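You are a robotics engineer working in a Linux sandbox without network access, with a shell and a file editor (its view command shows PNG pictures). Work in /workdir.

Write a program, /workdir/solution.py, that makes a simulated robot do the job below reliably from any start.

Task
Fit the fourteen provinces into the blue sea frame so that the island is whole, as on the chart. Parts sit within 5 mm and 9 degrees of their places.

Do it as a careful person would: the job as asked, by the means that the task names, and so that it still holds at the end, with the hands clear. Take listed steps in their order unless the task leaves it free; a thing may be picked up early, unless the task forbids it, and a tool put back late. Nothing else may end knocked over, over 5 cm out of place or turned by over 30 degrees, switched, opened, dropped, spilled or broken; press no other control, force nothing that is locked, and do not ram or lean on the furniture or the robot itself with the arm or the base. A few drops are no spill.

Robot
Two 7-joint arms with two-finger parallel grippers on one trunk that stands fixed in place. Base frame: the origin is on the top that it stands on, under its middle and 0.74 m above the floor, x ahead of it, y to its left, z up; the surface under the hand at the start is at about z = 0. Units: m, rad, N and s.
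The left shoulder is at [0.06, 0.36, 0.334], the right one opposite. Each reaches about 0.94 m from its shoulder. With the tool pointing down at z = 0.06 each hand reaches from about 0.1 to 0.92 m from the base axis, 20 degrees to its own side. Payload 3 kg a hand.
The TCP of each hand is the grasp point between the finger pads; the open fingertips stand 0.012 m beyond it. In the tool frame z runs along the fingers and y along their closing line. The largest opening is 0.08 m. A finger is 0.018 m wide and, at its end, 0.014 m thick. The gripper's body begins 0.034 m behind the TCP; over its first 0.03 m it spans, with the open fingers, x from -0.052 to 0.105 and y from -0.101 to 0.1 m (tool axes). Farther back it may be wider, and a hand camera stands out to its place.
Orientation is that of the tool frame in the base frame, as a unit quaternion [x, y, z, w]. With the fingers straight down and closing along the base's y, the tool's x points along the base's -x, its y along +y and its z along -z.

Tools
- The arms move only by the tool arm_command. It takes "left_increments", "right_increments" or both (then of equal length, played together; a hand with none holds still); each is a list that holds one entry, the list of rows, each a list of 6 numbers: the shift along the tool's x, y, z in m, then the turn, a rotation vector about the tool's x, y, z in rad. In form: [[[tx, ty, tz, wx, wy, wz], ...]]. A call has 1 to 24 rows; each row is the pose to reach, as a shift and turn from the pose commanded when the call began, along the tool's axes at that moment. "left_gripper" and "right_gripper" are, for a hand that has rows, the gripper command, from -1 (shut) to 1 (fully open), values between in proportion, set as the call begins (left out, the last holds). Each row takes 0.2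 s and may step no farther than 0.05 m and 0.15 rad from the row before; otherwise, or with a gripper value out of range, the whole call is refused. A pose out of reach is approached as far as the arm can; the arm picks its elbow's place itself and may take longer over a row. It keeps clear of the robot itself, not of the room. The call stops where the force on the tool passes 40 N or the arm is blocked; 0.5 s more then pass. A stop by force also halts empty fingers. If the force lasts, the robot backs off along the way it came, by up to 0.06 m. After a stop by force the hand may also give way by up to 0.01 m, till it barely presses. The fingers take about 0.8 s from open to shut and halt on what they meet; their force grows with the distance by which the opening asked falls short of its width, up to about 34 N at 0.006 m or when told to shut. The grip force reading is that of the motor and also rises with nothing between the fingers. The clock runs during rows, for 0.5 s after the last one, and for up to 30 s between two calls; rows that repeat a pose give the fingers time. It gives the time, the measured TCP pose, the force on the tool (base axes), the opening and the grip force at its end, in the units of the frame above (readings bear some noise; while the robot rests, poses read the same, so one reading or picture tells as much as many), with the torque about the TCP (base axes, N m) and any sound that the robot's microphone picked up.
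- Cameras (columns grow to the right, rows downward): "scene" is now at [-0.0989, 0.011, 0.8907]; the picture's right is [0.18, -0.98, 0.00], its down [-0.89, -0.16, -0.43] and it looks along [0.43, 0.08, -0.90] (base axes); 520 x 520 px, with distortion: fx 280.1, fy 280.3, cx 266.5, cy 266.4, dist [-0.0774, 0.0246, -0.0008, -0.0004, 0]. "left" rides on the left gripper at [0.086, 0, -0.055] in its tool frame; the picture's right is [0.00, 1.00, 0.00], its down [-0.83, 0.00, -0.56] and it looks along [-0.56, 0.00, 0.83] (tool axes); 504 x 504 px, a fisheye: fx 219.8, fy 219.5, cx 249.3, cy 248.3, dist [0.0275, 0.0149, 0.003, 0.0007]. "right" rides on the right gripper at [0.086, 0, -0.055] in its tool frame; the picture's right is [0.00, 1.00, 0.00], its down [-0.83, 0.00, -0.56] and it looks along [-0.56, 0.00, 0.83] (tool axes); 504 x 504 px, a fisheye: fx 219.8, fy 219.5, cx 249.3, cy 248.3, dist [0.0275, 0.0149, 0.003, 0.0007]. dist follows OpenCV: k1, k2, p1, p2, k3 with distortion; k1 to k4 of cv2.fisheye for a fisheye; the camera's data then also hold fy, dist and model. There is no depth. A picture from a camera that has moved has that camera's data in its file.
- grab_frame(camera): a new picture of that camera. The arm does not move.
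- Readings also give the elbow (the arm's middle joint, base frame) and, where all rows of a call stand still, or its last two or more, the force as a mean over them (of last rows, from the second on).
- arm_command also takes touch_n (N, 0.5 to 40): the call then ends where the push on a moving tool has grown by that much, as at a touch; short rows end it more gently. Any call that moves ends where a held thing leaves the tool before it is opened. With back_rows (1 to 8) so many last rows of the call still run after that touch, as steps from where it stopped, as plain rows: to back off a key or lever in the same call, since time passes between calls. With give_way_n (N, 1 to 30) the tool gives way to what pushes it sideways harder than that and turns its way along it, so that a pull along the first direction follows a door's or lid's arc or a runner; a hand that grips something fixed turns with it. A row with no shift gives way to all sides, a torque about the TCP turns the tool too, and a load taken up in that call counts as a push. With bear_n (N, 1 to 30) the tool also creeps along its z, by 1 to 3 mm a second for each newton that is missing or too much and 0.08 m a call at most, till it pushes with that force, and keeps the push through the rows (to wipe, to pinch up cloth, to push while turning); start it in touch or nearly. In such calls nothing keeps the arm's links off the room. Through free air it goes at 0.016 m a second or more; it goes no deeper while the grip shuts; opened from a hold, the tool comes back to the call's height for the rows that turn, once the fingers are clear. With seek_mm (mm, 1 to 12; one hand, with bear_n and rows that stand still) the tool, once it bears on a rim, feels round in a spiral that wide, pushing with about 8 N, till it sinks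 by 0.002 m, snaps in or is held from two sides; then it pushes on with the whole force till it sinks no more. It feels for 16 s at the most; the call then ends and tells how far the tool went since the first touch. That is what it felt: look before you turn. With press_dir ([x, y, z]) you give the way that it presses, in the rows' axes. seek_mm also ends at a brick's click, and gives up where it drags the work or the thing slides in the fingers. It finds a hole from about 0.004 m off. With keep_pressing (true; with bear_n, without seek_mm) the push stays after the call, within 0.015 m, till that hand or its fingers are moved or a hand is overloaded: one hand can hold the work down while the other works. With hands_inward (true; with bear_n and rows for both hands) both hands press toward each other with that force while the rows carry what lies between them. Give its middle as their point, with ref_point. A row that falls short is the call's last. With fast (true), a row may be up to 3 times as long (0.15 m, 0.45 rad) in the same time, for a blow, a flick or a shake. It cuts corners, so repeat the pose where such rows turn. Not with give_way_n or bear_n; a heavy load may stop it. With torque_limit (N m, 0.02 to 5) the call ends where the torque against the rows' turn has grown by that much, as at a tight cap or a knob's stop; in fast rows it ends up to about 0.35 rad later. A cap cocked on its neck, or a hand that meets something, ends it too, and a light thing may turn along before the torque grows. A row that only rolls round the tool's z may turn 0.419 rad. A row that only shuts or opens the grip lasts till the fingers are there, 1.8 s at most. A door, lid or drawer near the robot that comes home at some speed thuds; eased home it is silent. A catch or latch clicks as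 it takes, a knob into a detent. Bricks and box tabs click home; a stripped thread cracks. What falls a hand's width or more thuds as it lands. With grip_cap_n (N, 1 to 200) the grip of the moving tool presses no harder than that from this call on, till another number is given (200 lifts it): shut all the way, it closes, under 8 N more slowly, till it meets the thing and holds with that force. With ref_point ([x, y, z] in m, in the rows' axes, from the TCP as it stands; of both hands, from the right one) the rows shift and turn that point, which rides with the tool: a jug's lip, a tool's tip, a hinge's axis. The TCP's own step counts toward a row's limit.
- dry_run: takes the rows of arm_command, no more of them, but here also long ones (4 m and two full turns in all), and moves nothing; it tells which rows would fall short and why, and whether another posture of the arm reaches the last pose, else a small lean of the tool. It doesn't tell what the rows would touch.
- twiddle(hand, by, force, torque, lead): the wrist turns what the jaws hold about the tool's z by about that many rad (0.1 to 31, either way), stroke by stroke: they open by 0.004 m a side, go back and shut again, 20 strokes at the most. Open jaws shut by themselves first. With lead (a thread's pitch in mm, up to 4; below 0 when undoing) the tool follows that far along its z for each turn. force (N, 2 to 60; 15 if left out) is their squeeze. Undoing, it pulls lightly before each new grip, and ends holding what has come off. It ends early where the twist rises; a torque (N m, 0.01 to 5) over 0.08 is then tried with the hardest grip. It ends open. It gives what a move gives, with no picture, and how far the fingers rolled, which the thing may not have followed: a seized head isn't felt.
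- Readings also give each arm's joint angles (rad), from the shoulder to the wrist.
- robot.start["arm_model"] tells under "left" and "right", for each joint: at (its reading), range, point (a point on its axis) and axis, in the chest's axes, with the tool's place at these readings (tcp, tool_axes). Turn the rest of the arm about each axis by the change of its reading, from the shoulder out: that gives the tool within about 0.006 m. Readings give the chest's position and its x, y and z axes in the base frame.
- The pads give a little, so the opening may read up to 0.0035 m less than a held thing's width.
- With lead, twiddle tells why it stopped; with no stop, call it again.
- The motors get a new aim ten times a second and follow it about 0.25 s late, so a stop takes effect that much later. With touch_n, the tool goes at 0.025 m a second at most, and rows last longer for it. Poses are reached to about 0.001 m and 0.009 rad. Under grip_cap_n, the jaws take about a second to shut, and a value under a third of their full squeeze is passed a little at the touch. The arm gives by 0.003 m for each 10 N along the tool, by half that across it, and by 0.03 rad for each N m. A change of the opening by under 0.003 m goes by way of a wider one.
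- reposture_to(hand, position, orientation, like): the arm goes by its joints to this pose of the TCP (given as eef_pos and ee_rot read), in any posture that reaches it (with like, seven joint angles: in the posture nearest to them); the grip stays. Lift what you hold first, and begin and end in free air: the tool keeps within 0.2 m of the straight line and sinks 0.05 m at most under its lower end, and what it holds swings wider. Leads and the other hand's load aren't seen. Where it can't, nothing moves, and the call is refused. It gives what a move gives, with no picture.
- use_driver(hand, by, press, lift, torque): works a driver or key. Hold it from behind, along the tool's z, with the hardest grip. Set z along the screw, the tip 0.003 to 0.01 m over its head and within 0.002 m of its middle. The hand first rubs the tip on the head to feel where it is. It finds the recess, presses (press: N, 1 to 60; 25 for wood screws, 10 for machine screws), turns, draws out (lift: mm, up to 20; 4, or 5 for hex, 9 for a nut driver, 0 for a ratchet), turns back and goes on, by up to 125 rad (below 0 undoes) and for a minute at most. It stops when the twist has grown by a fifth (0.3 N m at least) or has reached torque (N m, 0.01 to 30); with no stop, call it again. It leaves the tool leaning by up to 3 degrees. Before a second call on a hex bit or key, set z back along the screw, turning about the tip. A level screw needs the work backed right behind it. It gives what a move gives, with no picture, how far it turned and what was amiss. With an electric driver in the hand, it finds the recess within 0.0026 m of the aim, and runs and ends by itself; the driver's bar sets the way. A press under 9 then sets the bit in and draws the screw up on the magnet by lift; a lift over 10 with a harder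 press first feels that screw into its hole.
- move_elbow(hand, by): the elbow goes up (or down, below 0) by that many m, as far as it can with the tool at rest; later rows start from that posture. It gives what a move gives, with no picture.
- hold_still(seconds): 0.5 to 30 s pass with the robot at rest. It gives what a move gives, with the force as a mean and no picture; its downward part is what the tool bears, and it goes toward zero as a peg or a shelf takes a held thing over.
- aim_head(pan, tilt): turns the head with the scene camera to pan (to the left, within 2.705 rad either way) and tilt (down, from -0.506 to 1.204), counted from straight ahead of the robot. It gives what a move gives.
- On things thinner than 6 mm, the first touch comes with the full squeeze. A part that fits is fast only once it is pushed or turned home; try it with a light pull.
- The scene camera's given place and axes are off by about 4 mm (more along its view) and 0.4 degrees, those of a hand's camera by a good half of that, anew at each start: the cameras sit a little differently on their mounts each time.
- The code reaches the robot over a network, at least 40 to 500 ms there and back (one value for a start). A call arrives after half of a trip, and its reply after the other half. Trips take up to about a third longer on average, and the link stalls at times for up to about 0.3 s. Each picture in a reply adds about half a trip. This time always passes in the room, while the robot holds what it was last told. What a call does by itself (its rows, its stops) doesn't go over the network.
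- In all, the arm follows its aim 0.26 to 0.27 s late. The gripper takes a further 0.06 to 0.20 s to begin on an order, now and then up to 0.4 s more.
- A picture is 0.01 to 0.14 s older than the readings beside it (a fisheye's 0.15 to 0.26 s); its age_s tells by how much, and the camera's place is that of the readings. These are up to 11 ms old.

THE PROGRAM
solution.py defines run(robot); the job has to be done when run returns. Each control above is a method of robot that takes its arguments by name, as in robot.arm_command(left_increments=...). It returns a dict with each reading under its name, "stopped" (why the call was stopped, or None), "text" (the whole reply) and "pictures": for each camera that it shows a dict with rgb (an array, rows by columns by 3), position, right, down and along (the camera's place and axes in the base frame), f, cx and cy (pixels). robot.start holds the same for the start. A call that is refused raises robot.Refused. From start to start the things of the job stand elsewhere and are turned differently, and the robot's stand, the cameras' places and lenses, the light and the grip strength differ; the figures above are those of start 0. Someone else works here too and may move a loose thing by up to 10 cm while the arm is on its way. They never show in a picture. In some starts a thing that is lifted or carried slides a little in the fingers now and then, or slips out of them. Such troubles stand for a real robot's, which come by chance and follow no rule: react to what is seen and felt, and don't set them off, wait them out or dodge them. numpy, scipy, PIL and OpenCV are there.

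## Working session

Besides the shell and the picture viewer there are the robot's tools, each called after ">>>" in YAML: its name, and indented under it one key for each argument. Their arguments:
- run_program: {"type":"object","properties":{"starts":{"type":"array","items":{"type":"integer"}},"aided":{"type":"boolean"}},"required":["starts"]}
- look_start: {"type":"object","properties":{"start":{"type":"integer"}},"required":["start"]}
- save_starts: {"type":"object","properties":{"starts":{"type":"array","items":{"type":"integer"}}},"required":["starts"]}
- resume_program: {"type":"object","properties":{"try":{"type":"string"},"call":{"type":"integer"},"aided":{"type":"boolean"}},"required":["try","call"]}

Start 0 reads:
clock: 0.0
left_eef_pos: [0.5021, 0.2376, 0.2776]
left_ee_rot: [0.0, 1.0, 0.0, 0.0]
left_wrist_force: [0.2, 0.1, 0.6]
left_torque: [0.0, 0.0, -0.04]
left_finger_gap: 0.0798
left_grasp_force: 0.1
left_joint angles: [0.138, -0.199, 0.131, 2.442, 0.033, 0.897, 0.246]
left_elbow: [0.0758, 0.3488, 0.6628]
right_eef_pos: [0.6535, -0.2405, 0.2523]
right_ee_rot: [0.0, 1.0, 0.0, 0.0]
right_wrist_force: [-0.4, 0.5, 0.1]
right_torque: [-0.01, -0.03, -0.01]
right_finger_gap: 0.0802
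right_grasp_force: 0.1
right_joint angles: [0.119, 0.253, 0.084, 1.95, -0.026, 0.941, 0.216]
right_elbow: [0.2167, -0.3363, 0.6182]
chest position: [-0.0001, -0.0001, 0.3341]
chest axes: [[1.0, 0.0, 0.0], [0.0, 1.0, 0.0], [0.0, 0.0, 1.0]]
head pan, tilt: [0.178, 1.122]
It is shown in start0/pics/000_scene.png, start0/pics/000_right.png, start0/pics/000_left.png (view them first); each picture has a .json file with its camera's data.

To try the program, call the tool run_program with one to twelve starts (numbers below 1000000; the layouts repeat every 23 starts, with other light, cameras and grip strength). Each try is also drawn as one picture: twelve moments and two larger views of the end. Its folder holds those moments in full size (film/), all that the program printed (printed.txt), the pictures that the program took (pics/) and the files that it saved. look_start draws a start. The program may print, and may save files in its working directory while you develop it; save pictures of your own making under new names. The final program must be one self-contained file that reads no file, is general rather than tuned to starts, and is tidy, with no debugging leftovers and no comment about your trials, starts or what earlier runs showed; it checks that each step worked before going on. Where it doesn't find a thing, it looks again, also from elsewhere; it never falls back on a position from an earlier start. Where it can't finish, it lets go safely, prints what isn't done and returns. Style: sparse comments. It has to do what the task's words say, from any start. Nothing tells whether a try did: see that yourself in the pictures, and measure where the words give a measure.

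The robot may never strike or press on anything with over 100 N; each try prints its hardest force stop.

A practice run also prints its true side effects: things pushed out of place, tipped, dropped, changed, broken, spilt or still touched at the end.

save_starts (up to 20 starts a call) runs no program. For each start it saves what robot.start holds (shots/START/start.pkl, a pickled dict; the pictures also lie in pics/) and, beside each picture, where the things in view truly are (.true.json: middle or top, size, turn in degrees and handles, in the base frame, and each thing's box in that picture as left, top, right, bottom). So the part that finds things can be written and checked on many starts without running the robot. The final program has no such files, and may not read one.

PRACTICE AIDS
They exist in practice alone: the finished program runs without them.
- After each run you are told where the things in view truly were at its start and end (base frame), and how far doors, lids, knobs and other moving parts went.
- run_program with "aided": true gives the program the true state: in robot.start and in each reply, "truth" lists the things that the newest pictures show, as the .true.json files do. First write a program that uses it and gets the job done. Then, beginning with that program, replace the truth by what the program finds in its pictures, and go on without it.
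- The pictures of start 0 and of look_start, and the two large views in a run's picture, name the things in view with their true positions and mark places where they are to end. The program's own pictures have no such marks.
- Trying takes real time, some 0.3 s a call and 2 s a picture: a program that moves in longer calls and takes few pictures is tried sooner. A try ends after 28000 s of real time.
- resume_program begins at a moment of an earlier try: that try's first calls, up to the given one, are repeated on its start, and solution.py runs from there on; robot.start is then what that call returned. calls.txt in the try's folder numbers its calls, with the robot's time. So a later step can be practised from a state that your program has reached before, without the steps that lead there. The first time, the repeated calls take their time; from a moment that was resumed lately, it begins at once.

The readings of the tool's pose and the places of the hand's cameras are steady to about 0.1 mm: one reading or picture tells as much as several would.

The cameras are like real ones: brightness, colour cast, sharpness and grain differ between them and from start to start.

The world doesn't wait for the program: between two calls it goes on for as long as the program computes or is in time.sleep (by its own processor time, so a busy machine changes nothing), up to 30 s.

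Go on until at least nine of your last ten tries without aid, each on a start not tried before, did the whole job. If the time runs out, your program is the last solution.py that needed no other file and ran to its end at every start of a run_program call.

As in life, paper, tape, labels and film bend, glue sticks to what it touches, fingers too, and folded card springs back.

```bash
cd /workdir; ls -laR . | head -50; for f in start0/pics/*.json; do echo $f; cat $f; echo; done; nproc; free -g; python3 -c "import cv2, scipy, numpy; print(cv2.__version__, scipy.__version__, numpy.__version__)"; pip list 2>/dev/null
```

```text
.:
total 16
drwxr-xr-x  4 agent agent 4096 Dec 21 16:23 .
drwxr-xr-x 22 root  root  4096 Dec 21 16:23 ..
drwxr-xr-x  2 agent agent 4096 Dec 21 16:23 pics
drwxr-xr-x  3 agent agent 4096 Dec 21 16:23 start0

./pics:
total 8
drwxr-xr-x 2 agent agent 4096 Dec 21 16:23 .
drwxr-xr-x 4 agent agent 4096 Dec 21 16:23 ..

./start0:
total 12
drwxr-xr-x 3 agent agent 4096 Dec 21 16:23 .
drwxr-xr-x 4 agent agent 4096 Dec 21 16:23 ..
drwxr-xr-x 2 agent agent 4096 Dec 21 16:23 pics

./start0/pics:
total 988
drwxr-xr-x 2 agent agent   4096 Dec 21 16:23 .
drwxr-xr-x 3 agent agent   4096 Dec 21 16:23 ..
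-rw-r--r-- 1 agent agent    270 Jan  1  1970 000_left.json
-rw-r--r-- 1 agent agent 318616 Jan  1  1970 000_left.png
-rw-r--r-- 1 agent agent    272 Jan  1  1970 000_right.json
-rw-r--r-- 1 agent agent 288022 Jan  1  1970 000_right.png
-rw-r--r-- 1 agent agent    278 Jan  1  1970 000_scene.json
-rw-r--r-- 1 agent agent 377970 Jan  1  1970 000_scene.png
start0/pics/000_left.json
{"position": [0.4163, 0.2372, 0.3322], "right": [-0.0003, 1.0, -0.0001], "down": [0.8265, 0.0003, 0.5629], "along": [0.5629, 0.0001, -0.8265], "f": 219.8, "cx": 249.3, "cy": 248.3, "fy": 219.5, "dist": [0.0275, 0.0149, 0.003, 0.0007], "model": "fisheye", "age_s": 0.197}
start0/pics/000_right.json
{"position": [0.5675, -0.2408, 0.3074], "right": [-0.0003, 1.0, -0.0006], "down": [0.8262, 0.0006, 0.5634], "along": [0.5634, -0.0003, -0.8262], "f": 219.8, "cx": 249.3, "cy": 248.3, "fy": 219.5, "dist": [0.0275, 0.0149, 0.003, 0.0007], "model": "fisheye", "age_s": 0.242}
start0/pics/000_scene.json
{"position": [-0.0989, 0.011, 0.8907], "right": [0.1766, -0.9843, 0.0], "down": [-0.8867, -0.1591, -0.4342], "along": [0.4273, 0.0767, -0.9008], "f": 280.1, "cx": 266.5, "cy": 266.4, "fy": 280.3, "dist": [-0.0774, 0.0246, -0.0008, -0.0004, 0], "model": "radial", "age_s": 0.026}
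2
               total        used        free      shared  buff/cache   available
Mem:               3           0           3           0           0           3
Swap:              0           0           0
4.12.0 1.16.1 2.3.5
```

View /workdir/start0/pics/000_scene.png

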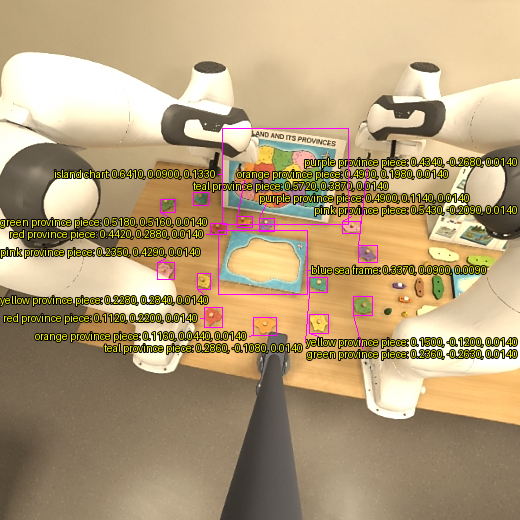

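View /workdir/start0/pics/000_left.png

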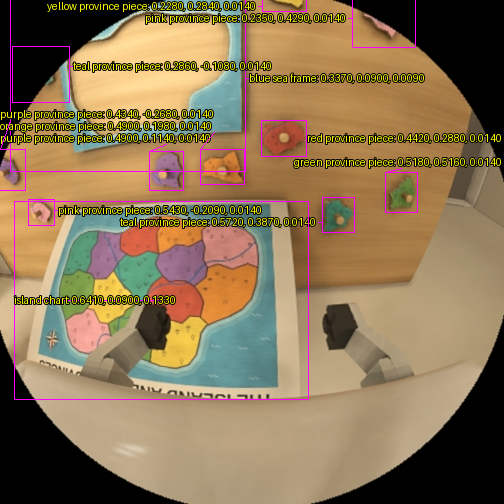

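View /workdir/start0/pics/000_right.png

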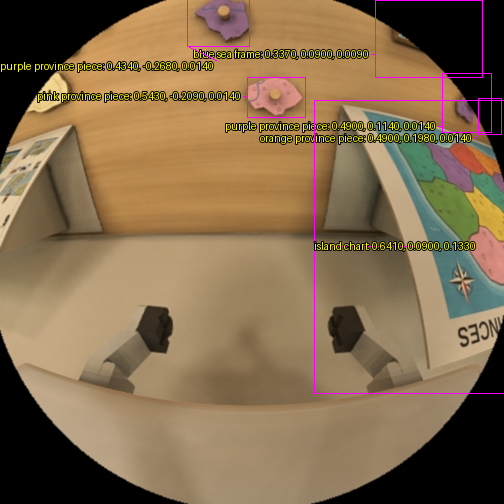

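>>> save_starts:
  starts: [0,1,2,3,4,5,6,7,8,9,10,11]

```text
shots/0: start.pkl, pics/000_scene.true.json, pics/000_right.true.json, pics/000_left.true.json
shots/1: start.pkl, pics/000_scene.true.json, pics/000_right.true.json, pics/000_left.true.json
shots/2: start.pkl, pics/000_scene.true.json, pics/000_right.true.json, pics/000_left.true.json
shots/3: start.pkl, pics/000_scene.true.json, pics/000_right.true.json, pics/000_left.true.json
shots/4: start.pkl, pics/000_scene.true.json, pics/000_right.true.json, pics/000_left.true.json
shots/5: start.pkl, pics/000_scene.true.json, pics/000_right.true.json, pics/000_left.true.json
shots/6: start.pkl, pics/000_scene.true.json, pics/000_right.true.json, pics/000_left.true.json
shots/7: start.pkl, pics/000_scene.true.json, pics/000_right.true.json, pics/000_left.true.json
shots/8: start.pkl, pics/000_scene.true.json, pics/000_right.true.json, pics/000_left.true.json
shots/9: start.pkl, pics/000_scene.true.json, pics/000_right.true.json, pics/000_left.true.json
shots/10: start.pkl, pics/000_scene.true.json, pics/000_right.true.json, pics/000_left.true.json
shots/11: start.pkl, pics/000_scene.true.json, pics/000_right.true.json, pics/000_left.true.json
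```

```bash
cd /workdir; ls -R shots/0; cat shots/0/pics/000_scene.true.json; echo; python3 -c "
import pickle,pprint
d=pickle.load(open('shots/0/start.pkl','rb'))
def sh(d,i=0):
    for k,v in d.items():
        if isinstance(v,dict): print(' '*i,k); sh(v,i+2)
        elif hasattr(v,'shape') and v.size>20: print(' '*i,k,v.shape,v.dtype)
        else: print(' '*i,k,repr(v))
sh(d)
"
```

```text
shots/0:
pics
start.pkl

shots/0/pics:
000_left.json
000_left.png
000_left.true.json
000_right.json
000_right.png
000_right.true.json
000_scene.json
000_scene.png
000_scene.true.json
{"time_s": 0.0, "things": [{"name": "blue sea frame", "centre": [0.337, 0.09, 0.009], "size": [0.28, 0.2, 0.018], "yaw": -90.0, "tilt": 0, "foot_top_z": [0.0, 0.018], "box": [218, 230, 307, 294]}, {"name": "yellow province piece", "centre": [0.228, 0.284, 0.014], "size": [0.056, 0.051, 0.027], "yaw": -177.0, "tilt": 0, "foot_top_z": [0.0, 0.027], "box": [197, 273, 210, 289]}, {"name": "green province piece", "centre": [0.518, 0.516, 0.014], "size": [0.059, 0.061, 0.027], "yaw": -78.0, "tilt": 0, "foot_top_z": [0.0, 0.027], "box": [160, 199, 175, 212]}, {"name": "pink province piece", "centre": [0.543, -0.209, 0.014], "size": [0.07, 0.049, 0.027], "yaw": 102.0, "tilt": 0, "foot_top_z": [0.0, 0.027], "box": [342, 221, 360, 233]}, {"name": "orange province piece", "centre": [0.116, 0.044, 0.014], "size": [0.064, 0.063, 0.027], "yaw": -129.0, "tilt": 0, "foot_top_z": [0.0, 0.027], "box": [253, 317, 276, 335]}, {"name": "purple province piece", "centre": [0.49, 0.114, 0.014], "size": [0.059, 0.053, 0.027], "yaw": 157.0, "tilt": 0, "foot_top_z": [0.0, 0.027], "box": [259, 218, 274, 231]}, {"name": "red province piece", "centre": [0.442, 0.288, 0.014], "size": [0.062, 0.049, 0.027], "yaw": -69.0, "tilt": 0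, "foot_top_z": [0.0, 0.027], "box": [210, 223, 226, 234]}, {"name": "teal province piece", "centre": [0.572, 0.387, 0.014], "size": [0.063, 0.062, 0.027], "yaw": -130.0, "tilt": 0, "foot_top_z": [0.0, 0.027], "box": [193, 192, 208, 205]}, {"name": "yellow province piece", "centre": [0.15, -0.12, 0.014], "size": [0.062, 0.06, 0.027], "yaw": -112.0, "tilt": 0, "foot_top_z": [0.0, 0.027], "box": [309, 314, 328, 333]}, {"name": "green province piece", "centre": [0.236, -0.263, 0.014], "size": [0.06, 0.064, 0.027], "yaw": -82.0, "tilt": 0, "foot_top_z": [0.0, 0.027], "box": [353, 296, 372, 315]}, {"name": "pink province piece", "centre": [0.235, 0.429, 0.014], "size": [0.062, 0.054, 0.027], "yaw": -116.0, "tilt": 0, "foot_top_z": [0.0, 0.027], "box": [157, 262, 174, 279]}, {"name": "orange province piece", "centre": [0.49, 0.198, 0.014], "size": [0.065, 0.051, 0.027], "yaw": 90.0, "tilt": 0, "foot_top_z": [0.0, 0.027], "box": [237, 216, 252, 227]}, {"name": "red province piece", "centre": [0.112, 0.22, 0.014], "size": [0.057, 0.053, 0.027], "yaw": 35.0, "tilt": 0, "foot_top_z": [0.0, 0.027], "box": [204, 307, 222, 327]}, {"name": "purple province piece", "centre": [0.434, -0.268, 0.014], "size": [0.055, 0.064, 0.027], "yaw": -47.0, "tilt": 0, "foot_top_z": [0.0, 0.027], "box": [358, 245, 377, 262]}, {"name": "teal province piece", "centre": [0.286, -0.108, 0.014], "size": [0.044, 0.062, 0.027], "yaw": 176.0, "tilt": 0, "foot_top_z": [0.0, 0.027], "box": [309, 277, 327, 292]}, {"name": "island chart", "centre": [0.641, 0.09, 0.133], "size": [0.42, 0.193, 0.265], "yaw": -90.0, "tilt": 0, "foot_top_z": [0.0, 0.265], "box": [222, 128, 348, 224]}]}
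 stopped None
 text 'clock: 0.0\nleft_eef_pos: [0.5021, 0.2376, 0.2776]\nleft_ee_rot: [0.0, 1.0, 0.0, 0.0]\nleft_wrist_force: [0.2, 0.1, 0.6]\nleft_torque: [0.0, 0.0, -0.04]\nleft_finger_gap: 0.0798\nleft_grasp_force: 0.1\nleft_joint angles: [0.138, -0.199, 0.131, 2.442, 0.033, 0.897, 0.246]\nleft_elbow: [0.0758, 0.3488, 0.6628]\nright_eef_pos: [0.6535, -0.2405, 0.2523]\nright_ee_rot: [0.0, 1.0, 0.0, 0.0]\nright_wrist_force: [-0.4, 0.5, 0.1]\nright_torque: [-0.01, -0.03, -0.01]\nright_finger_gap: 0.0802\nright_grasp_force: 0.1\nright_joint angles: [0.119, 0.253, 0.084, 1.95, -0.026, 0.941, 0.216]\nright_elbow: [0.2167, -0.3363, 0.6182]\nchest position: [-0.0001, -0.0001, 0.3341]\nchest axes: [[1.0, 0.0, 0.0], [0.0, 1.0, 0.0], [0.0, 0.0, 1.0]]\nhead pan, tilt: [0.178, 1.122]'
 clock 0.0
 left_eef_pos [0.5021, 0.2376, 0.2776]
 left_ee_rot [0.0, 1.0, 0.0, 0.0]
 left_wrist_force [0.2, 0.1, 0.6]
 left_torque [0.0, 0.0, -0.04]
 left_finger_gap 0.0798
 left_grasp_force 0.1
 left_joint angles [0.138, -0.199, 0.131, 2.442, 0.033, 0.897, 0.246]
 left_elbow [0.0758, 0.3488, 0.6628]
 right_eef_pos [0.6535, -0.2405, 0.2523]
 right_ee_rot [0.0, 1.0, 0.0, 0.0]
 right_wrist_force [-0.4, 0.5, 0.1]
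 right_torque [-0.01, -0.03, -0.01]
 right_finger_gap 0.0802
 right_grasp_force 0.1
 right_joint angles [0.119, 0.253, 0.084, 1.95, -0.026, 0.941, 0.216]
 right_elbow [0.2167, -0.3363, 0.6182]
 chest position [-0.0001, -0.0001, 0.3341]
 chest axes [[1.0, 0.0, 0.0], [0.0, 1.0, 0.0], [0.0, 0.0, 1.0]]
 head pan, tilt [0.178, 1.122]
 pictures
   scene
     position array([-0.0989,  0.011 ,  0.8907])
     right array([ 0.1766, -0.9843,  0.    ])
     down array([-0.8867, -0.1591, -0.4342])
     along array([ 0.4273,  0.0767, -0.9008])
     f 280.1
     cx 266.5
     cy 266.4
     fy 280.3
     dist array([-0.0774,  0.0246, -0.0008, -0.0004,  0.    ])
     model 'radial'
     age_s 0.026
     rgb (520, 520, 3) uint8
   right
     position array([ 0.5675, -0.2408,  0.3074])
     right array([-3.e-04,  1.e+00, -6.e-04])
     down array([8.262e-01, 6.000e-04, 5.634e-01])
     along array([ 5.634e-01, -3.000e-04, -8.262e-01])
     f 219.8
     cx 249.3
     cy 248.3
     fy 219.5
     dist array([0.0275, 0.0149, 0.003 , 0.0007])
     model 'fisheye'
     age_s 0.242
     rgb (504, 504, 3) uint8
   left
     position array([0.4163, 0.2372, 0.3322])
     right array([-3.e-04,  1.e+00, -1.e-04])
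     down array([8.265e-01, 3.000e-04, 5.629e-01])
     along array([ 5.629e-01,  1.000e-04, -8.265e-01])
     f 219.8
     cx 249.3
     cy 248.3
     fy 219.5
     dist array([0.0275, 0.0149, 0.003 , 0.0007])
     model 'fisheye'
     age_s 0.197
     rgb (504, 504, 3) uint8
 arm_model
   left
     at [0.13788, -0.19827, 0.13038, 2.44172, 0.03281, 0.89675, 0.24522]
     range [[-2.86234, 2.86234], [-1.72788, 1.72788], [-2.86234, 2.86234], [0.10472, 3.03687], [-2.86234, 2.86234], [-0.57596, 3.12414], [-3.64774, 2.07694]]
     point [[0.06, 0.36, 0.0], [0.06, 0.36, 0.0], [-0.0016, 0.3686, 0.3098], [0.0763, 0.3469, 0.326], [0.4166, 0.2589, 0.1507], [0.4166, 0.2589, 0.1507], [0.502, 0.2375, 0.0437]]
     axis [[0.0, 0.0, -1.0], [0.1375, 0.9905, 0.0], [0.195, -0.0271, -0.9804], [0.2626, 0.9646, 0.0256], [-0.7578, 0.1897, 0.6242], [0.2429, 0.9701, 0.0], [0.0, 0.0, 1.0]]
     slides [False, False, False, False, False, False, False]
     tcp [0.502, 0.2376, -0.0563]
     tool_axes [[-1.0, 0.0001, 0.0], [0.0001, 1.0, 0.0], [0.0, 0.0, -1.0]]
   right
     at [0.11921, 0.25272, 0.0843, 1.94988, -0.02618, 0.93986, 0.21625]
     range [[-2.86234, 2.86234], [-1.72788, 1.72788], [-2.86234, 2.86234], [0.10472, 3.03687], [-2.86234, 2.86234], [-0.57596, 3.12414], [-3.64774, 2.07694]]
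     point [[0.06, -0.36, 0.0], [0.06, -0.36, 0.0], [0.1385, -0.3506, 0.306], [0.2167, -0.3342, 0.2854], [0.5675, -0.2593, 0.1255], [0.5675, -0.2593, 0.1255], [0.6535, -0.2404, 0.0186]]
     axis [[0.0, 0.0, 1.0], [-0.119, 0.9929, 0.0], [0.2483, 0.0298, 0.9682], [-0.1995, 0.9797, 0.0211], [0.7887, 0.1733, -0.5898], [-0.2147, 0.9767, 0.0], [0.0001, 0.0, -1.0]]
     slides [False, False, False, False, False, False, False]
     tcp [0.6535, -0.2404, -0.0814]
     tool_axes [[-1.0, -0.0001, -0.0001], [-0.0001, 1.0, 0.0], [0.0001, 0.0, -1.0]]
```

>>> save_starts:
  starts: [12,13,14,15,16,17,18,19,20,21,22]

```text
shots/12: start.pkl, pics/000_scene.true.json, pics/000_right.true.json, pics/000_left.true.json
shots/13: start.pkl, pics/000_scene.true.json, pics/000_right.true.json, pics/000_left.true.json
shots/14: start.pkl, pics/000_scene.true.json, pics/000_right.true.json, pics/000_left.true.json
shots/15: start.pkl, pics/000_scene.true.json, pics/000_right.true.json, pics/000_left.true.json
shots/16: start.pkl, pics/000_scene.true.json, pics/000_right.true.json, pics/000_left.true.json
shots/17: start.pkl, pics/000_scene.true.json, pics/000_right.true.json, pics/000_left.true.json
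shots/18: start.pkl, pics/000_scene.true.json, pics/000_right.true.json, pics/000_left.true.json
shots/19: start.pkl, pics/000_scene.true.json, pics/000_right.true.json, pics/000_left.true.json
shots/20: start.pkl, pics/000_scene.true.json, pics/000_right.true.json, pics/000_left.true.json
shots/21: start.pkl, pics/000_scene.true.json, pics/000_right.true.json, pics/000_left.true.json
shots/22: start.pkl, pics/000_scene.true.json, pics/000_right.true.json, pics/000_left.true.json
```

```bash
cd /workdir; mkdir -p dev; cat > dev/mont.py <<'E'
import pickle,cv2,numpy as np,json
ims=[]
for s in range(23):
    d=pickle.load(open(f'shots/{s}/start.pkl','rb'))
    im=d['pictures']['scene']['rgb'][60:400,60:460,::-1].copy()
    cv2.putText(im,str(s),(5,20),0,0.7,(0,0,255),2)
    ims.append(im)
    t=json.load(open(f'shots/{s}/pics/000_scene.true.json'))['things']
    print(s,d['left_eef_pos'],d['right_eef_pos'],d['left_ee_rot'],d['right_ee_rot'],d['chest position'],d['head pan, tilt'],len(t), d['pictures']['scene']['rgb'].shape, d['pictures']['left']['rgb'].shape, d['pictures']['left']['f'],d['pictures']['scene']['position'])
    for x in t:
        if 'province' not in x['name']: print('    ',x['name'],x['centre'],x['size'],x['yaw'])
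ims.append(ims[0]*0)
for k in range(2):
    cv2.imwrite(f'dev/m{k}.png',np.vstack([np.hstack(ims[k*12+r*4:k*12+r*4+4]) for r in range(3)]))
E
python3 dev/mont.py
```

```text
0 [0.5021, 0.2376, 0.2776] [0.6535, -0.2405, 0.2523] [0.0, 1.0, 0.0, 0.0] [0.0, 1.0, 0.0, 0.0] [-0.0001, -0.0001, 0.3341] [0.178, 1.122] 16 (520, 520, 3) (504, 504, 3) 219.8 [-0.0989  0.011   0.8907]
     blue sea frame [0.337, 0.09, 0.009] [0.28, 0.2, 0.018] -90.0
     island chart [0.641, 0.09, 0.133] [0.42, 0.193, 0.265] -90.0
1 [0.069, 0.7798, 0.3341] [0.6422, 0.0427, 0.2916] [0.0, 1.0, 0.0, 0.0] [0.0, 1.0, 0.0, 0.0] [-0.0001, 0.0002, 0.3339] [0.511, 1.124] 16 (520, 520, 3) (504, 504, 3) 219.8 [-0.1059  0.0303  0.8905]
     blue sea frame [0.287, 0.24, 0.009] [0.28, 0.2, 0.018] -90.0
     island chart [0.591, 0.24, 0.133] [0.42, 0.193, 0.265] -90.0
2 [0.4966, 0.2717, 0.3036] [0.5823, -0.0639, 0.3246] [0.0, 1.0, 0.0, 0.0] [0.0, 1.0, 0.0, 0.0] [0.0, -0.0002, 0.3339] [0.202, 1.11] 16 (520, 520, 3) (504, 504, 3) 219.8 [-0.0984  0.0126  0.8913]
     blue sea frame [0.361, 0.13, 0.009] [0.28, 0.2, 0.018] 1.0
     island chart [0.649, 0.082, 0.133] [0.42, 0.193, 0.265] -91.0
3 [0.5176, 0.0756, 0.324] [0.5068, -0.3847, 0.2958] [0.0, 1.0, 0.0, 0.0] [0.0, 1.0, 0.0, 0.0] [0.0, 0.0001, 0.334] [-0.122, 1.134] 16 (520, 520, 3) (504, 504, 3) 219.8 [-0.0977 -0.0076  0.8868]
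     blue sea frame [0.33, -0.106, 0.009] [0.28, 0.2, 0.018] -89.0
     island chart [0.641, -0.11, 0.133] [0.42, 0.193, 0.265] -90.0
4 [0.069, 0.7796, 0.3482] [0.642, 0.0444, 0.2964] [0.0, 1.0, 0.0, 0.0] [0.0, 1.0, 0.0, 0.0] [-0.0003, 0.0001, 0.334] [0.621, 0.955] 16 (520, 520, 3) (504, 504, 3) 219.8 [-0.1005  0.0426  0.902 ]
     blue sea frame [0.337, 0.49, 0.009] [0.28, 0.2, 0.018] -90.0
     lighthouse lantern [0.408, -0.036, 0.011] [0.021, 0.02, 0.021] 180.0
5 [0.5572, 0.0535, 0.2475] [0.4233, -0.307, 0.2706] [0.0, 1.0, 0.0, 0.0] [0.0, 1.0, 0.0, 0.0] [0.0002, 0.0001, 0.3338] [-0.08, 1.155] 16 (520, 520, 3) (504, 504, 3) 219.8 [-0.1005 -0.0048  0.8885]
     blue sea frame [0.296, -0.032, 0.009] [0.28, 0.2, 0.018] -5.0
     island chart [0.646, -0.051, 0.133] [0.42, 0.193, 0.265] -91.0
6 [0.5166, 0.3694, 0.2837] [0.6445, -0.1056, 0.3051] [0.0, 1.0, 0.0, 0.0] [0.0, 1.0, 0.0, 0.0] [-0.0, 0.0001, 0.3339] [0.131, 1.176] 16 (520, 520, 3) (504, 504, 3) 219.8 [-0.1023  0.0076  0.8874]
     blue sea frame [0.332, 0.021, 0.009] [0.28, 0.2, 0.018] -91.0
     island chart [0.641, 0.04, 0.133] [0.42, 0.193, 0.265] -90.0
7 [0.069, 0.7799, 0.3481] [0.6148, 0.059, 0.2593] [0.0, 1.0, 0.0, 0.0] [0.0, 1.0, 0.0, 0.0] [0.0001, -0.0001, 0.3339] [0.744, 0.99] 16 (520, 520, 3) (504, 504, 3) 219.8 [-0.1077  0.048   0.8994]
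     blue sea frame [0.337, 0.39, 0.009] [0.28, 0.2, 0.018] -90.0
     lighthouse lantern [0.408, -0.136, 0.011] [0.021, 0.02, 0.021] 180.0
8 [0.5982, 0.2672, 0.3408] [0.5101, -0.2714, 0.2984] [0.0, 1.0, 0.0, 0.0] [0.0, 1.0, 0.0, 0.0] [-0.0001, 0.0, 0.334] [-0.026, 1.063] 16 (520, 520, 3) (504, 504, 3) 219.8 [-0.0932 -0.0018  0.8933]
     blue sea frame [0.371, -0.045, 0.009] [0.28, 0.2, 0.018] -79.0
     island chart [0.612, -0.061, 0.133] [0.42, 0.193, 0.265] -90.0
9 [0.4983, 0.1599, 0.3469] [0.5506, -0.2788, 0.292] [0.0, 1.0, 0.0, 0.0] [0.0, 1.0, 0.0, 0.0] [-0.0, 0.0001, 0.3337] [0.19, 1.138] 16 (520, 520, 3) (504, 504, 3) 219.8 [-0.1002  0.0116  0.8896]
     blue sea frame [0.35, -0.005, 0.009] [0.28, 0.2, 0.018] -93.0
     island chart [0.587, 0.011, 0.133] [0.42, 0.193, 0.265] -93.0
10 [0.6362, 0.2877, 0.3149] [0.5652, -0.2838, 0.2434] [0.0, 1.0, 0.0, 0.0] [0.0, 1.0, 0.0, 0.0] [0.0001, 0.0, 0.3339] [0.113, 1.183] 16 (520, 520, 3) (504, 504, 3) 219.8 [-0.1027  0.0066  0.887 ]
     blue sea frame [0.374, 0.019, 0.009] [0.28, 0.2, 0.018] -94.0
     island chart [0.641, 0.04, 0.133] [0.42, 0.193, 0.265] -90.0
11 [0.4346, 0.5121, 0.3337] [0.602, 0.0392, 0.2906] [0.001, 1.0, 0.0, 0.0] [0.0, 1.0, 0.0, 0.0] [0.0001, 0.0001, 0.334] [0.515, 1.087] 16 (520, 520, 3) (504, 504, 3) 219.8 [-0.1038  0.0319  0.8929]
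     blue sea frame [0.146, 0.194, 0.009] [0.28, 0.2, 0.018] -178.0
     island chart [0.651, 0.293, 0.133] [0.42, 0.193, 0.265] -90.0
     lighthouse lantern [0.408, -0.236, 0.011] [0.021, 0.02, 0.021] 180.0
12 [0.4194, 0.5248, 0.3433] [0.5261, 0.0228, 0.2669] [0.0, 1.0, 0.0, 0.0] [0.0, 1.0, 0.0, 0.0] [0.0001, -0.0001, 0.3339] [0.565, 1.107] 16 (520, 520, 3) (504, 504, 3) 219.8 [-0.1066  0.0339  0.8916]
     blue sea frame [0.38, 0.279, 0.009] [0.28, 0.2, 0.018] 0.0
     island chart [0.644, 0.246, 0.133] [0.42, 0.193, 0.265] -88.0
13 [0.5404, 0.1466, 0.2759] [0.4899, -0.2882, 0.3189] [0.0, 1.0, 0.0, 0.0] [0.0, 1.0, 0.0, 0.0] [-0.0001, 0.0, 0.3341] [-0.096, 1.089] 16 (520, 520, 3) (504, 504, 3) 219.8 [-0.0958 -0.0062  0.8928]
     blue sea frame [0.37, -0.095, 0.009] [0.28, 0.2, 0.018] -97.0
     island chart [0.64, -0.163, 0.133] [0.42, 0.193, 0.265] -92.0
14 [0.5215, 0.2983, 0.2919] [0.5475, -0.2157, 0.248] [0.0, 1.0, 0.0, 0.0] [0.0, 1.0, 0.0, 0.0] [-0.0001, -0.0, 0.3342] [0.063, 1.072] 16 (520, 520, 3) (504, 504, 3) 219.8 [-0.0945  0.0041  0.8939]
     blue sea frame [0.335, -0.018, 0.009] [0.28, 0.2, 0.018] -90.0
     island chart [0.652, -0.013, 0.133] [0.42, 0.193, 0.265] -90.0
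15 [0.485, 0.0105, 0.2743] [0.5168, -0.4294, 0.2659] [0.0, 1.0, 0.0, 0.0] [0.0, 1.0, 0.0, 0.0] [-0.0001, -0.0, 0.3339] [-0.037, 1.122] 16 (520, 520, 3) (504, 504, 3) 219.8 [-0.0979 -0.0023  0.8907]
     blue sea frame [0.287, -0.06, 0.009] [0.28, 0.2, 0.018] -90.0
     island chart [0.597, -0.091, 0.133] [0.42, 0.193, 0.265] -91.0
16 [0.5266, 0.1894, 0.2619] [0.561, -0.1729, 0.3399] [0.0, 1.0, 0.0, 0.0] [0.0, 1.0, 0.0, 0.0] [0.0001, -0.0001, 0.334] [0.01, 1.157] 16 (520, 520, 3) (504, 504, 3) 219.8 [-1.004e-01  6.000e-04  8.885e-01]
     blue sea frame [0.337, -0.01, 0.009] [0.28, 0.2, 0.018] -90.0
     island chart [0.641, -0.01, 0.133] [0.42, 0.193, 0.265] -90.0
17 [0.6105, 0.2816, 0.3429] [0.5704, -0.2537, 0.3383] [0.0, 1.0, 0.0, 0.0] [0.0, 1.0, 0.0, 0.0] [-0.0001, 0.0, 0.3339] [0.087, 1.173] 16 (520, 520, 3) (504, 504, 3) 219.8 [-0.1018  0.0052  0.8875]
     blue sea frame [0.255, -0.021, 0.009] [0.28, 0.2, 0.018] -171.0
     island chart [0.632, 0.0, 0.133] [0.42, 0.193, 0.265] -92.0
18 [0.5544, 0.3344, 0.3149] [0.5724, -0.0598, 0.2527] [0.0, 1.0, 0.0, 0.0] [0.0, 1.0, 0.0, 0.0] [-0.0002, -0.0, 0.334] [0.22, 1.107] 15 (520, 520, 3) (504, 504, 3) 219.8 [-0.0983  0.0138  0.8916]
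     blue sea frame [0.373, 0.088, 0.009] [0.28, 0.2, 0.018] -89.0
     island chart [0.635, 0.078, 0.133] [0.42, 0.193, 0.265] -89.0
19 [0.0686, 0.7799, 0.279] [0.5538, 0.082, 0.337] [0.0, 1.0, 0.0, 0.0] [0.0, 1.0, 0.0, 0.0] [-0.0001, 0.0, 0.334] [0.648, 1.021] 16 (520, 520, 3) (504, 504, 3) 219.8 [-0.1049  0.0415  0.8973]
     blue sea frame [0.336, 0.41, 0.009] [0.28, 0.2, 0.018] -169.0
     island chart [0.646, 0.382, 0.133] [0.42, 0.193, 0.265] -89.0
20 [0.5623, 0.279, 0.3194] [0.6326, -0.153, 0.2482] [0.0, 1.0, 0.0, 0.0] [0.0, 1.0, 0.0, 0.0] [-0.0, 0.0001, 0.3343] [0.103, 1.134] 16 (520, 520, 3) (504, 504, 3) 219.8 [-0.0991  0.0063  0.8899]
     blue sea frame [0.337, 0.04, 0.009] [0.28, 0.2, 0.018] -90.0
     island chart [0.624, -0.02, 0.133] [0.42, 0.193, 0.265] -91.0
21 [0.0691, 0.7795, 0.3483] [0.5557, 0.0678, 0.3414] [0.0, 1.0, 0.0, 0.0] [0.001, 1.0, 0.0, 0.0] [-0.0002, 0.0, 0.334] [0.777, 1.084] 16 (520, 520, 3) (504, 504, 3) 219.8 [-0.1138  0.0454  0.893 ]
     blue sea frame [0.366, 0.364, 0.009] [0.28, 0.2, 0.018] -90.0
     island chart [0.641, 0.325, 0.133] [0.42, 0.193, 0.265] -92.0
22 [0.4769, 0.2576, 0.3374] [0.6007, -0.2235, 0.306] [0.0, 1.0, 0.0, 0.0] [0.0, 1.0, 0.0, 0.0] [-0.0001, 0.0, 0.3341] [0.145, 1.176] 16 (520, 520, 3) (504, 504, 3) 219.8 [-0.1024  0.0084  0.8874]
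     blue sea frame [0.335, 0.028, 0.009] [0.28, 0.2, 0.018] -101.0
     island chart [0.591, 0.04, 0.133] [0.42, 0.193, 0.265] -90.0
```

View /workdir/dev/m0.png

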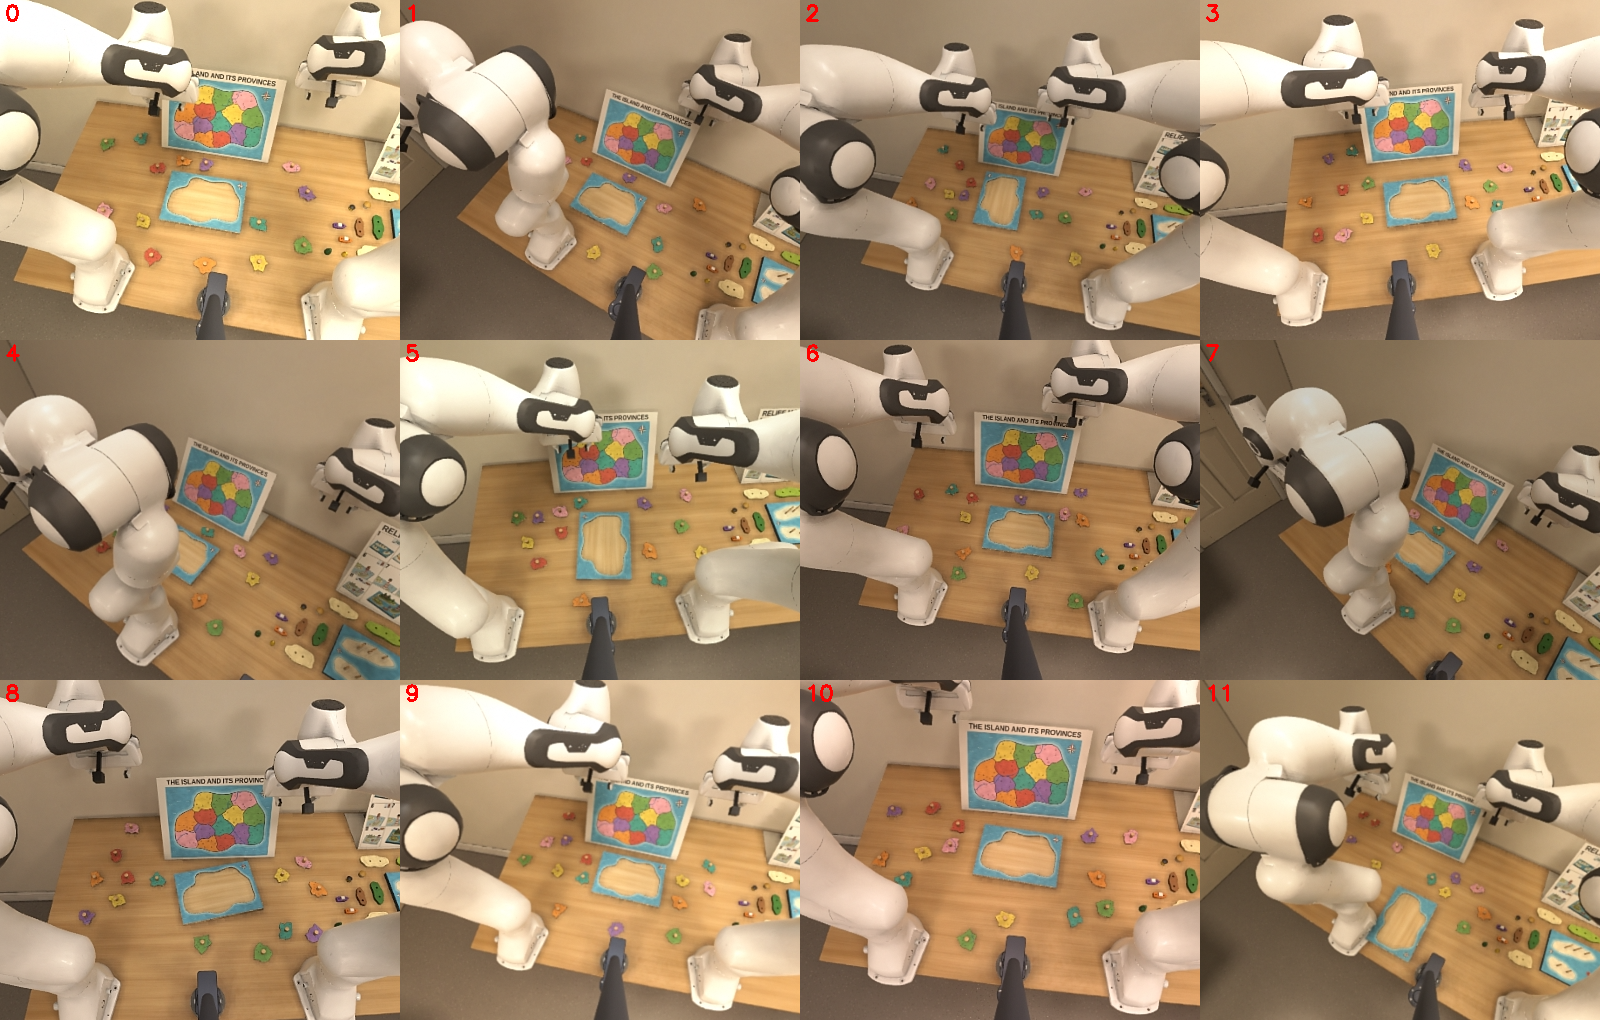

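View /workdir/dev/m1.png

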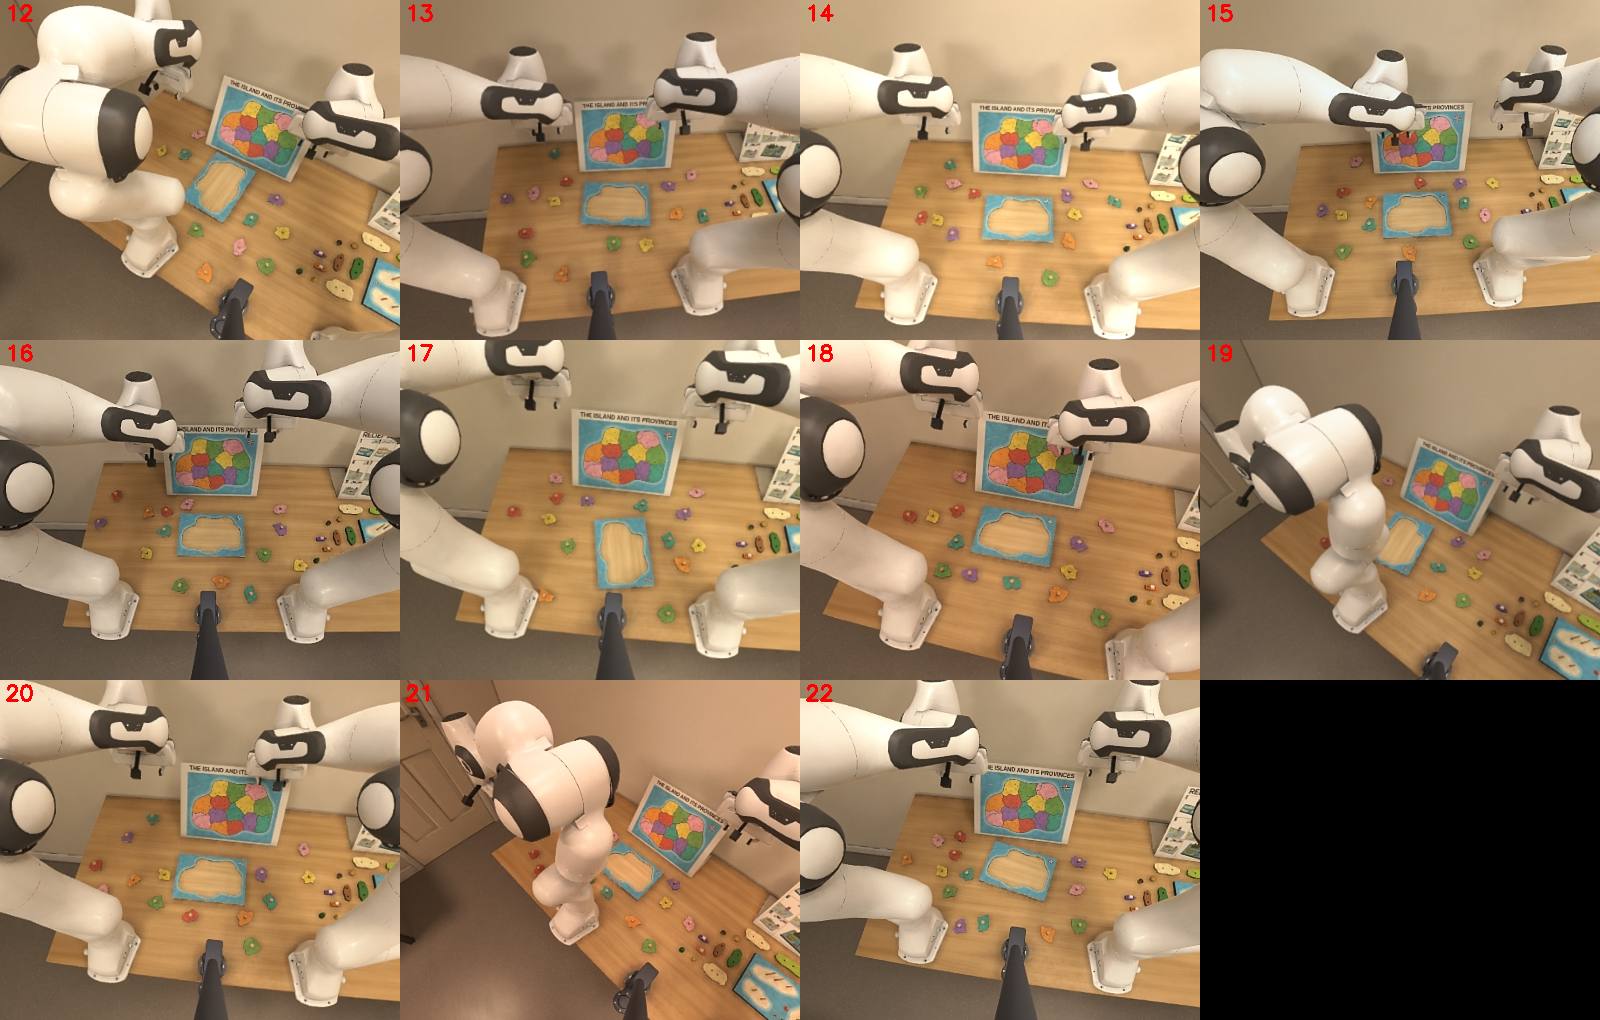

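```bash
cd /workdir; cat > dev/lay.py <<'E'
import pickle,cv2,numpy as np,json,collections
cnt=collections.Counter()
ims=[]
COL=dict(yellow=(0,220,220),green=(0,160,0),pink=(180,150,255),orange=(0,140,255),purple=(160,0,130),red=(0,0,220),teal=(150,150,0))
for s in range(23):
    T={}
    for c in ['scene','left','right']:
        for x in json.load(open(f'shots/{s}/pics/000_{c}.true.json'))['things']:
            T[(x['name'],tuple(x['size']))]=x
    im=np.full((300,520,3),255,np.uint8)
    P=lambda p:(int(330-p[1]*330),int(260-p[0]*330))
    cv2.putText(im,str(s),(5,20),0,0.7,(0,0,255),2)
    for y in (0.36,-0.36): cv2.circle(im,P((0.06,y)),25,(100,100,100),1)
    cv2.circle(im,P((0,0)),10,(100,100,100),1)
    n=0
    for k,x in T.items():
        cnt[k]+=1
        a=np.radians(x['yaw']);R=np.array([[np.cos(a),-np.sin(a)],[np.sin(a),np.cos(a)]])
        pts=np.array([P(np.array(x['centre'][:2])+R@(np.array(x['size'][:2])*q/2)) for q in [(1,1),(1,-1),(-1,-1),(-1,1)]])
        c=COL.get(x['name'].split()[0],(0,0,0))
        if 'prov' in x['name']: cv2.fillPoly(im,[pts],c); n+=1
        else: cv2.polylines(im,[pts],True,c)
    cv2.putText(im,str(n),(5,50),0,0.7,(0,0,0),1)
    cv2.rectangle(im,(0,0),(519,299),(0,0,0))
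    ims.append(im)
    ps=np.array([x['centre'] for x in T.values() if 'prov' in x['name']])
    print(s,n,ps.min(0),ps.max(0))
for k,v in cnt.items(): print(k,v)
ims.append(ims[0]*0)
for k in range(2):
    cv2.imwrite(f'dev/m{k}.png',np.vstack([np.hstack(ims[k*12+r*3:k*12+r*3+3]) for r in range(4)]))
E
python3 dev/lay.py
```

```text
0 14 [ 0.112 -0.268  0.014] [0.572 0.516 0.014]
1 14 [ 0.051 -0.122  0.014] [0.546 0.665 0.014]
2 14 [ 0.129 -0.262  0.014] [0.6   0.535 0.014]
3 14 [ 0.116 -0.515  0.014] [0.627 0.367 0.014]
4 14 [0.083 0.158 0.014] [0.545 0.913 0.014]
5 14 [ 0.087 -0.405  0.014] [0.498 0.315 0.014]
6 14 [ 0.07  -0.321  0.014] [0.558 0.513 0.014]
7 14 [0.095 0.065 0.014] [0.623 0.824 0.014]
8 14 [ 0.144 -0.411  0.014] [0.677 0.412 0.014]
9 14 [ 0.128 -0.341  0.014] [0.63  0.464 0.014]
10 14 [ 0.064 -0.371  0.014] [0.537 0.5   0.014]
11 13 [ 0.099 -0.1    0.014] [0.583 0.711 0.014]
12 14 [ 0.044 -0.038  0.014] [0.572 0.77  0.014]
13 14 [ 0.099 -0.455  0.014] [0.673 0.37  0.014]
14 14 [ 0.102 -0.434  0.014] [0.597 0.422 0.014]
15 14 [ 0.125 -0.417  0.014] [0.577 0.341 0.014]
16 14 [ 0.085 -0.376  0.014] [0.537 0.485 0.014]
17 14 [ 0.036 -0.32   0.014] [0.578 0.435 0.014]
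18 13 [ 0.143 -0.241  0.014] [0.592 0.499 0.014]
19 14 [0.122 0.047 0.014] [0.599 0.817 0.014]
20 14 [ 0.085 -0.355  0.014] [0.613 0.524 0.014]
21 14 [ 0.061 -0.005  0.014] [0.469 0.83  0.014]
22 14 [ 0.068 -0.36   0.014] [0.471 0.516 0.014]
('blue sea frame', (0.28, 0.2, 0.018)) 23
('yellow province piece', (0.056, 0.051, 0.027)) 23
('green province piece', (0.059, 0.061, 0.027)) 23
('pink province piece', (0.07, 0.049, 0.027)) 23
('orange province piece', (0.064, 0.063, 0.027)) 23
('purple province piece', (0.059, 0.053, 0.027)) 23
('red province piece', (0.062, 0.049, 0.027)) 23
('teal province piece', (0.063, 0.062, 0.027)) 23
('yellow province piece', (0.062, 0.06, 0.027)) 23
('green province piece', (0.06, 0.064, 0.027)) 23
('pink province piece', (0.062, 0.054, 0.027)) 23
('orange province piece', (0.065, 0.051, 0.027)) 21
('red province piece', (0.057, 0.053, 0.027)) 23
('purple province piece', (0.055, 0.064, 0.027)) 23
('teal province piece', (0.044, 0.062, 0.027)) 23
('island chart', (0.42, 0.193, 0.265)) 21
('lighthouse lantern', (0.021, 0.02, 0.021)) 3
```

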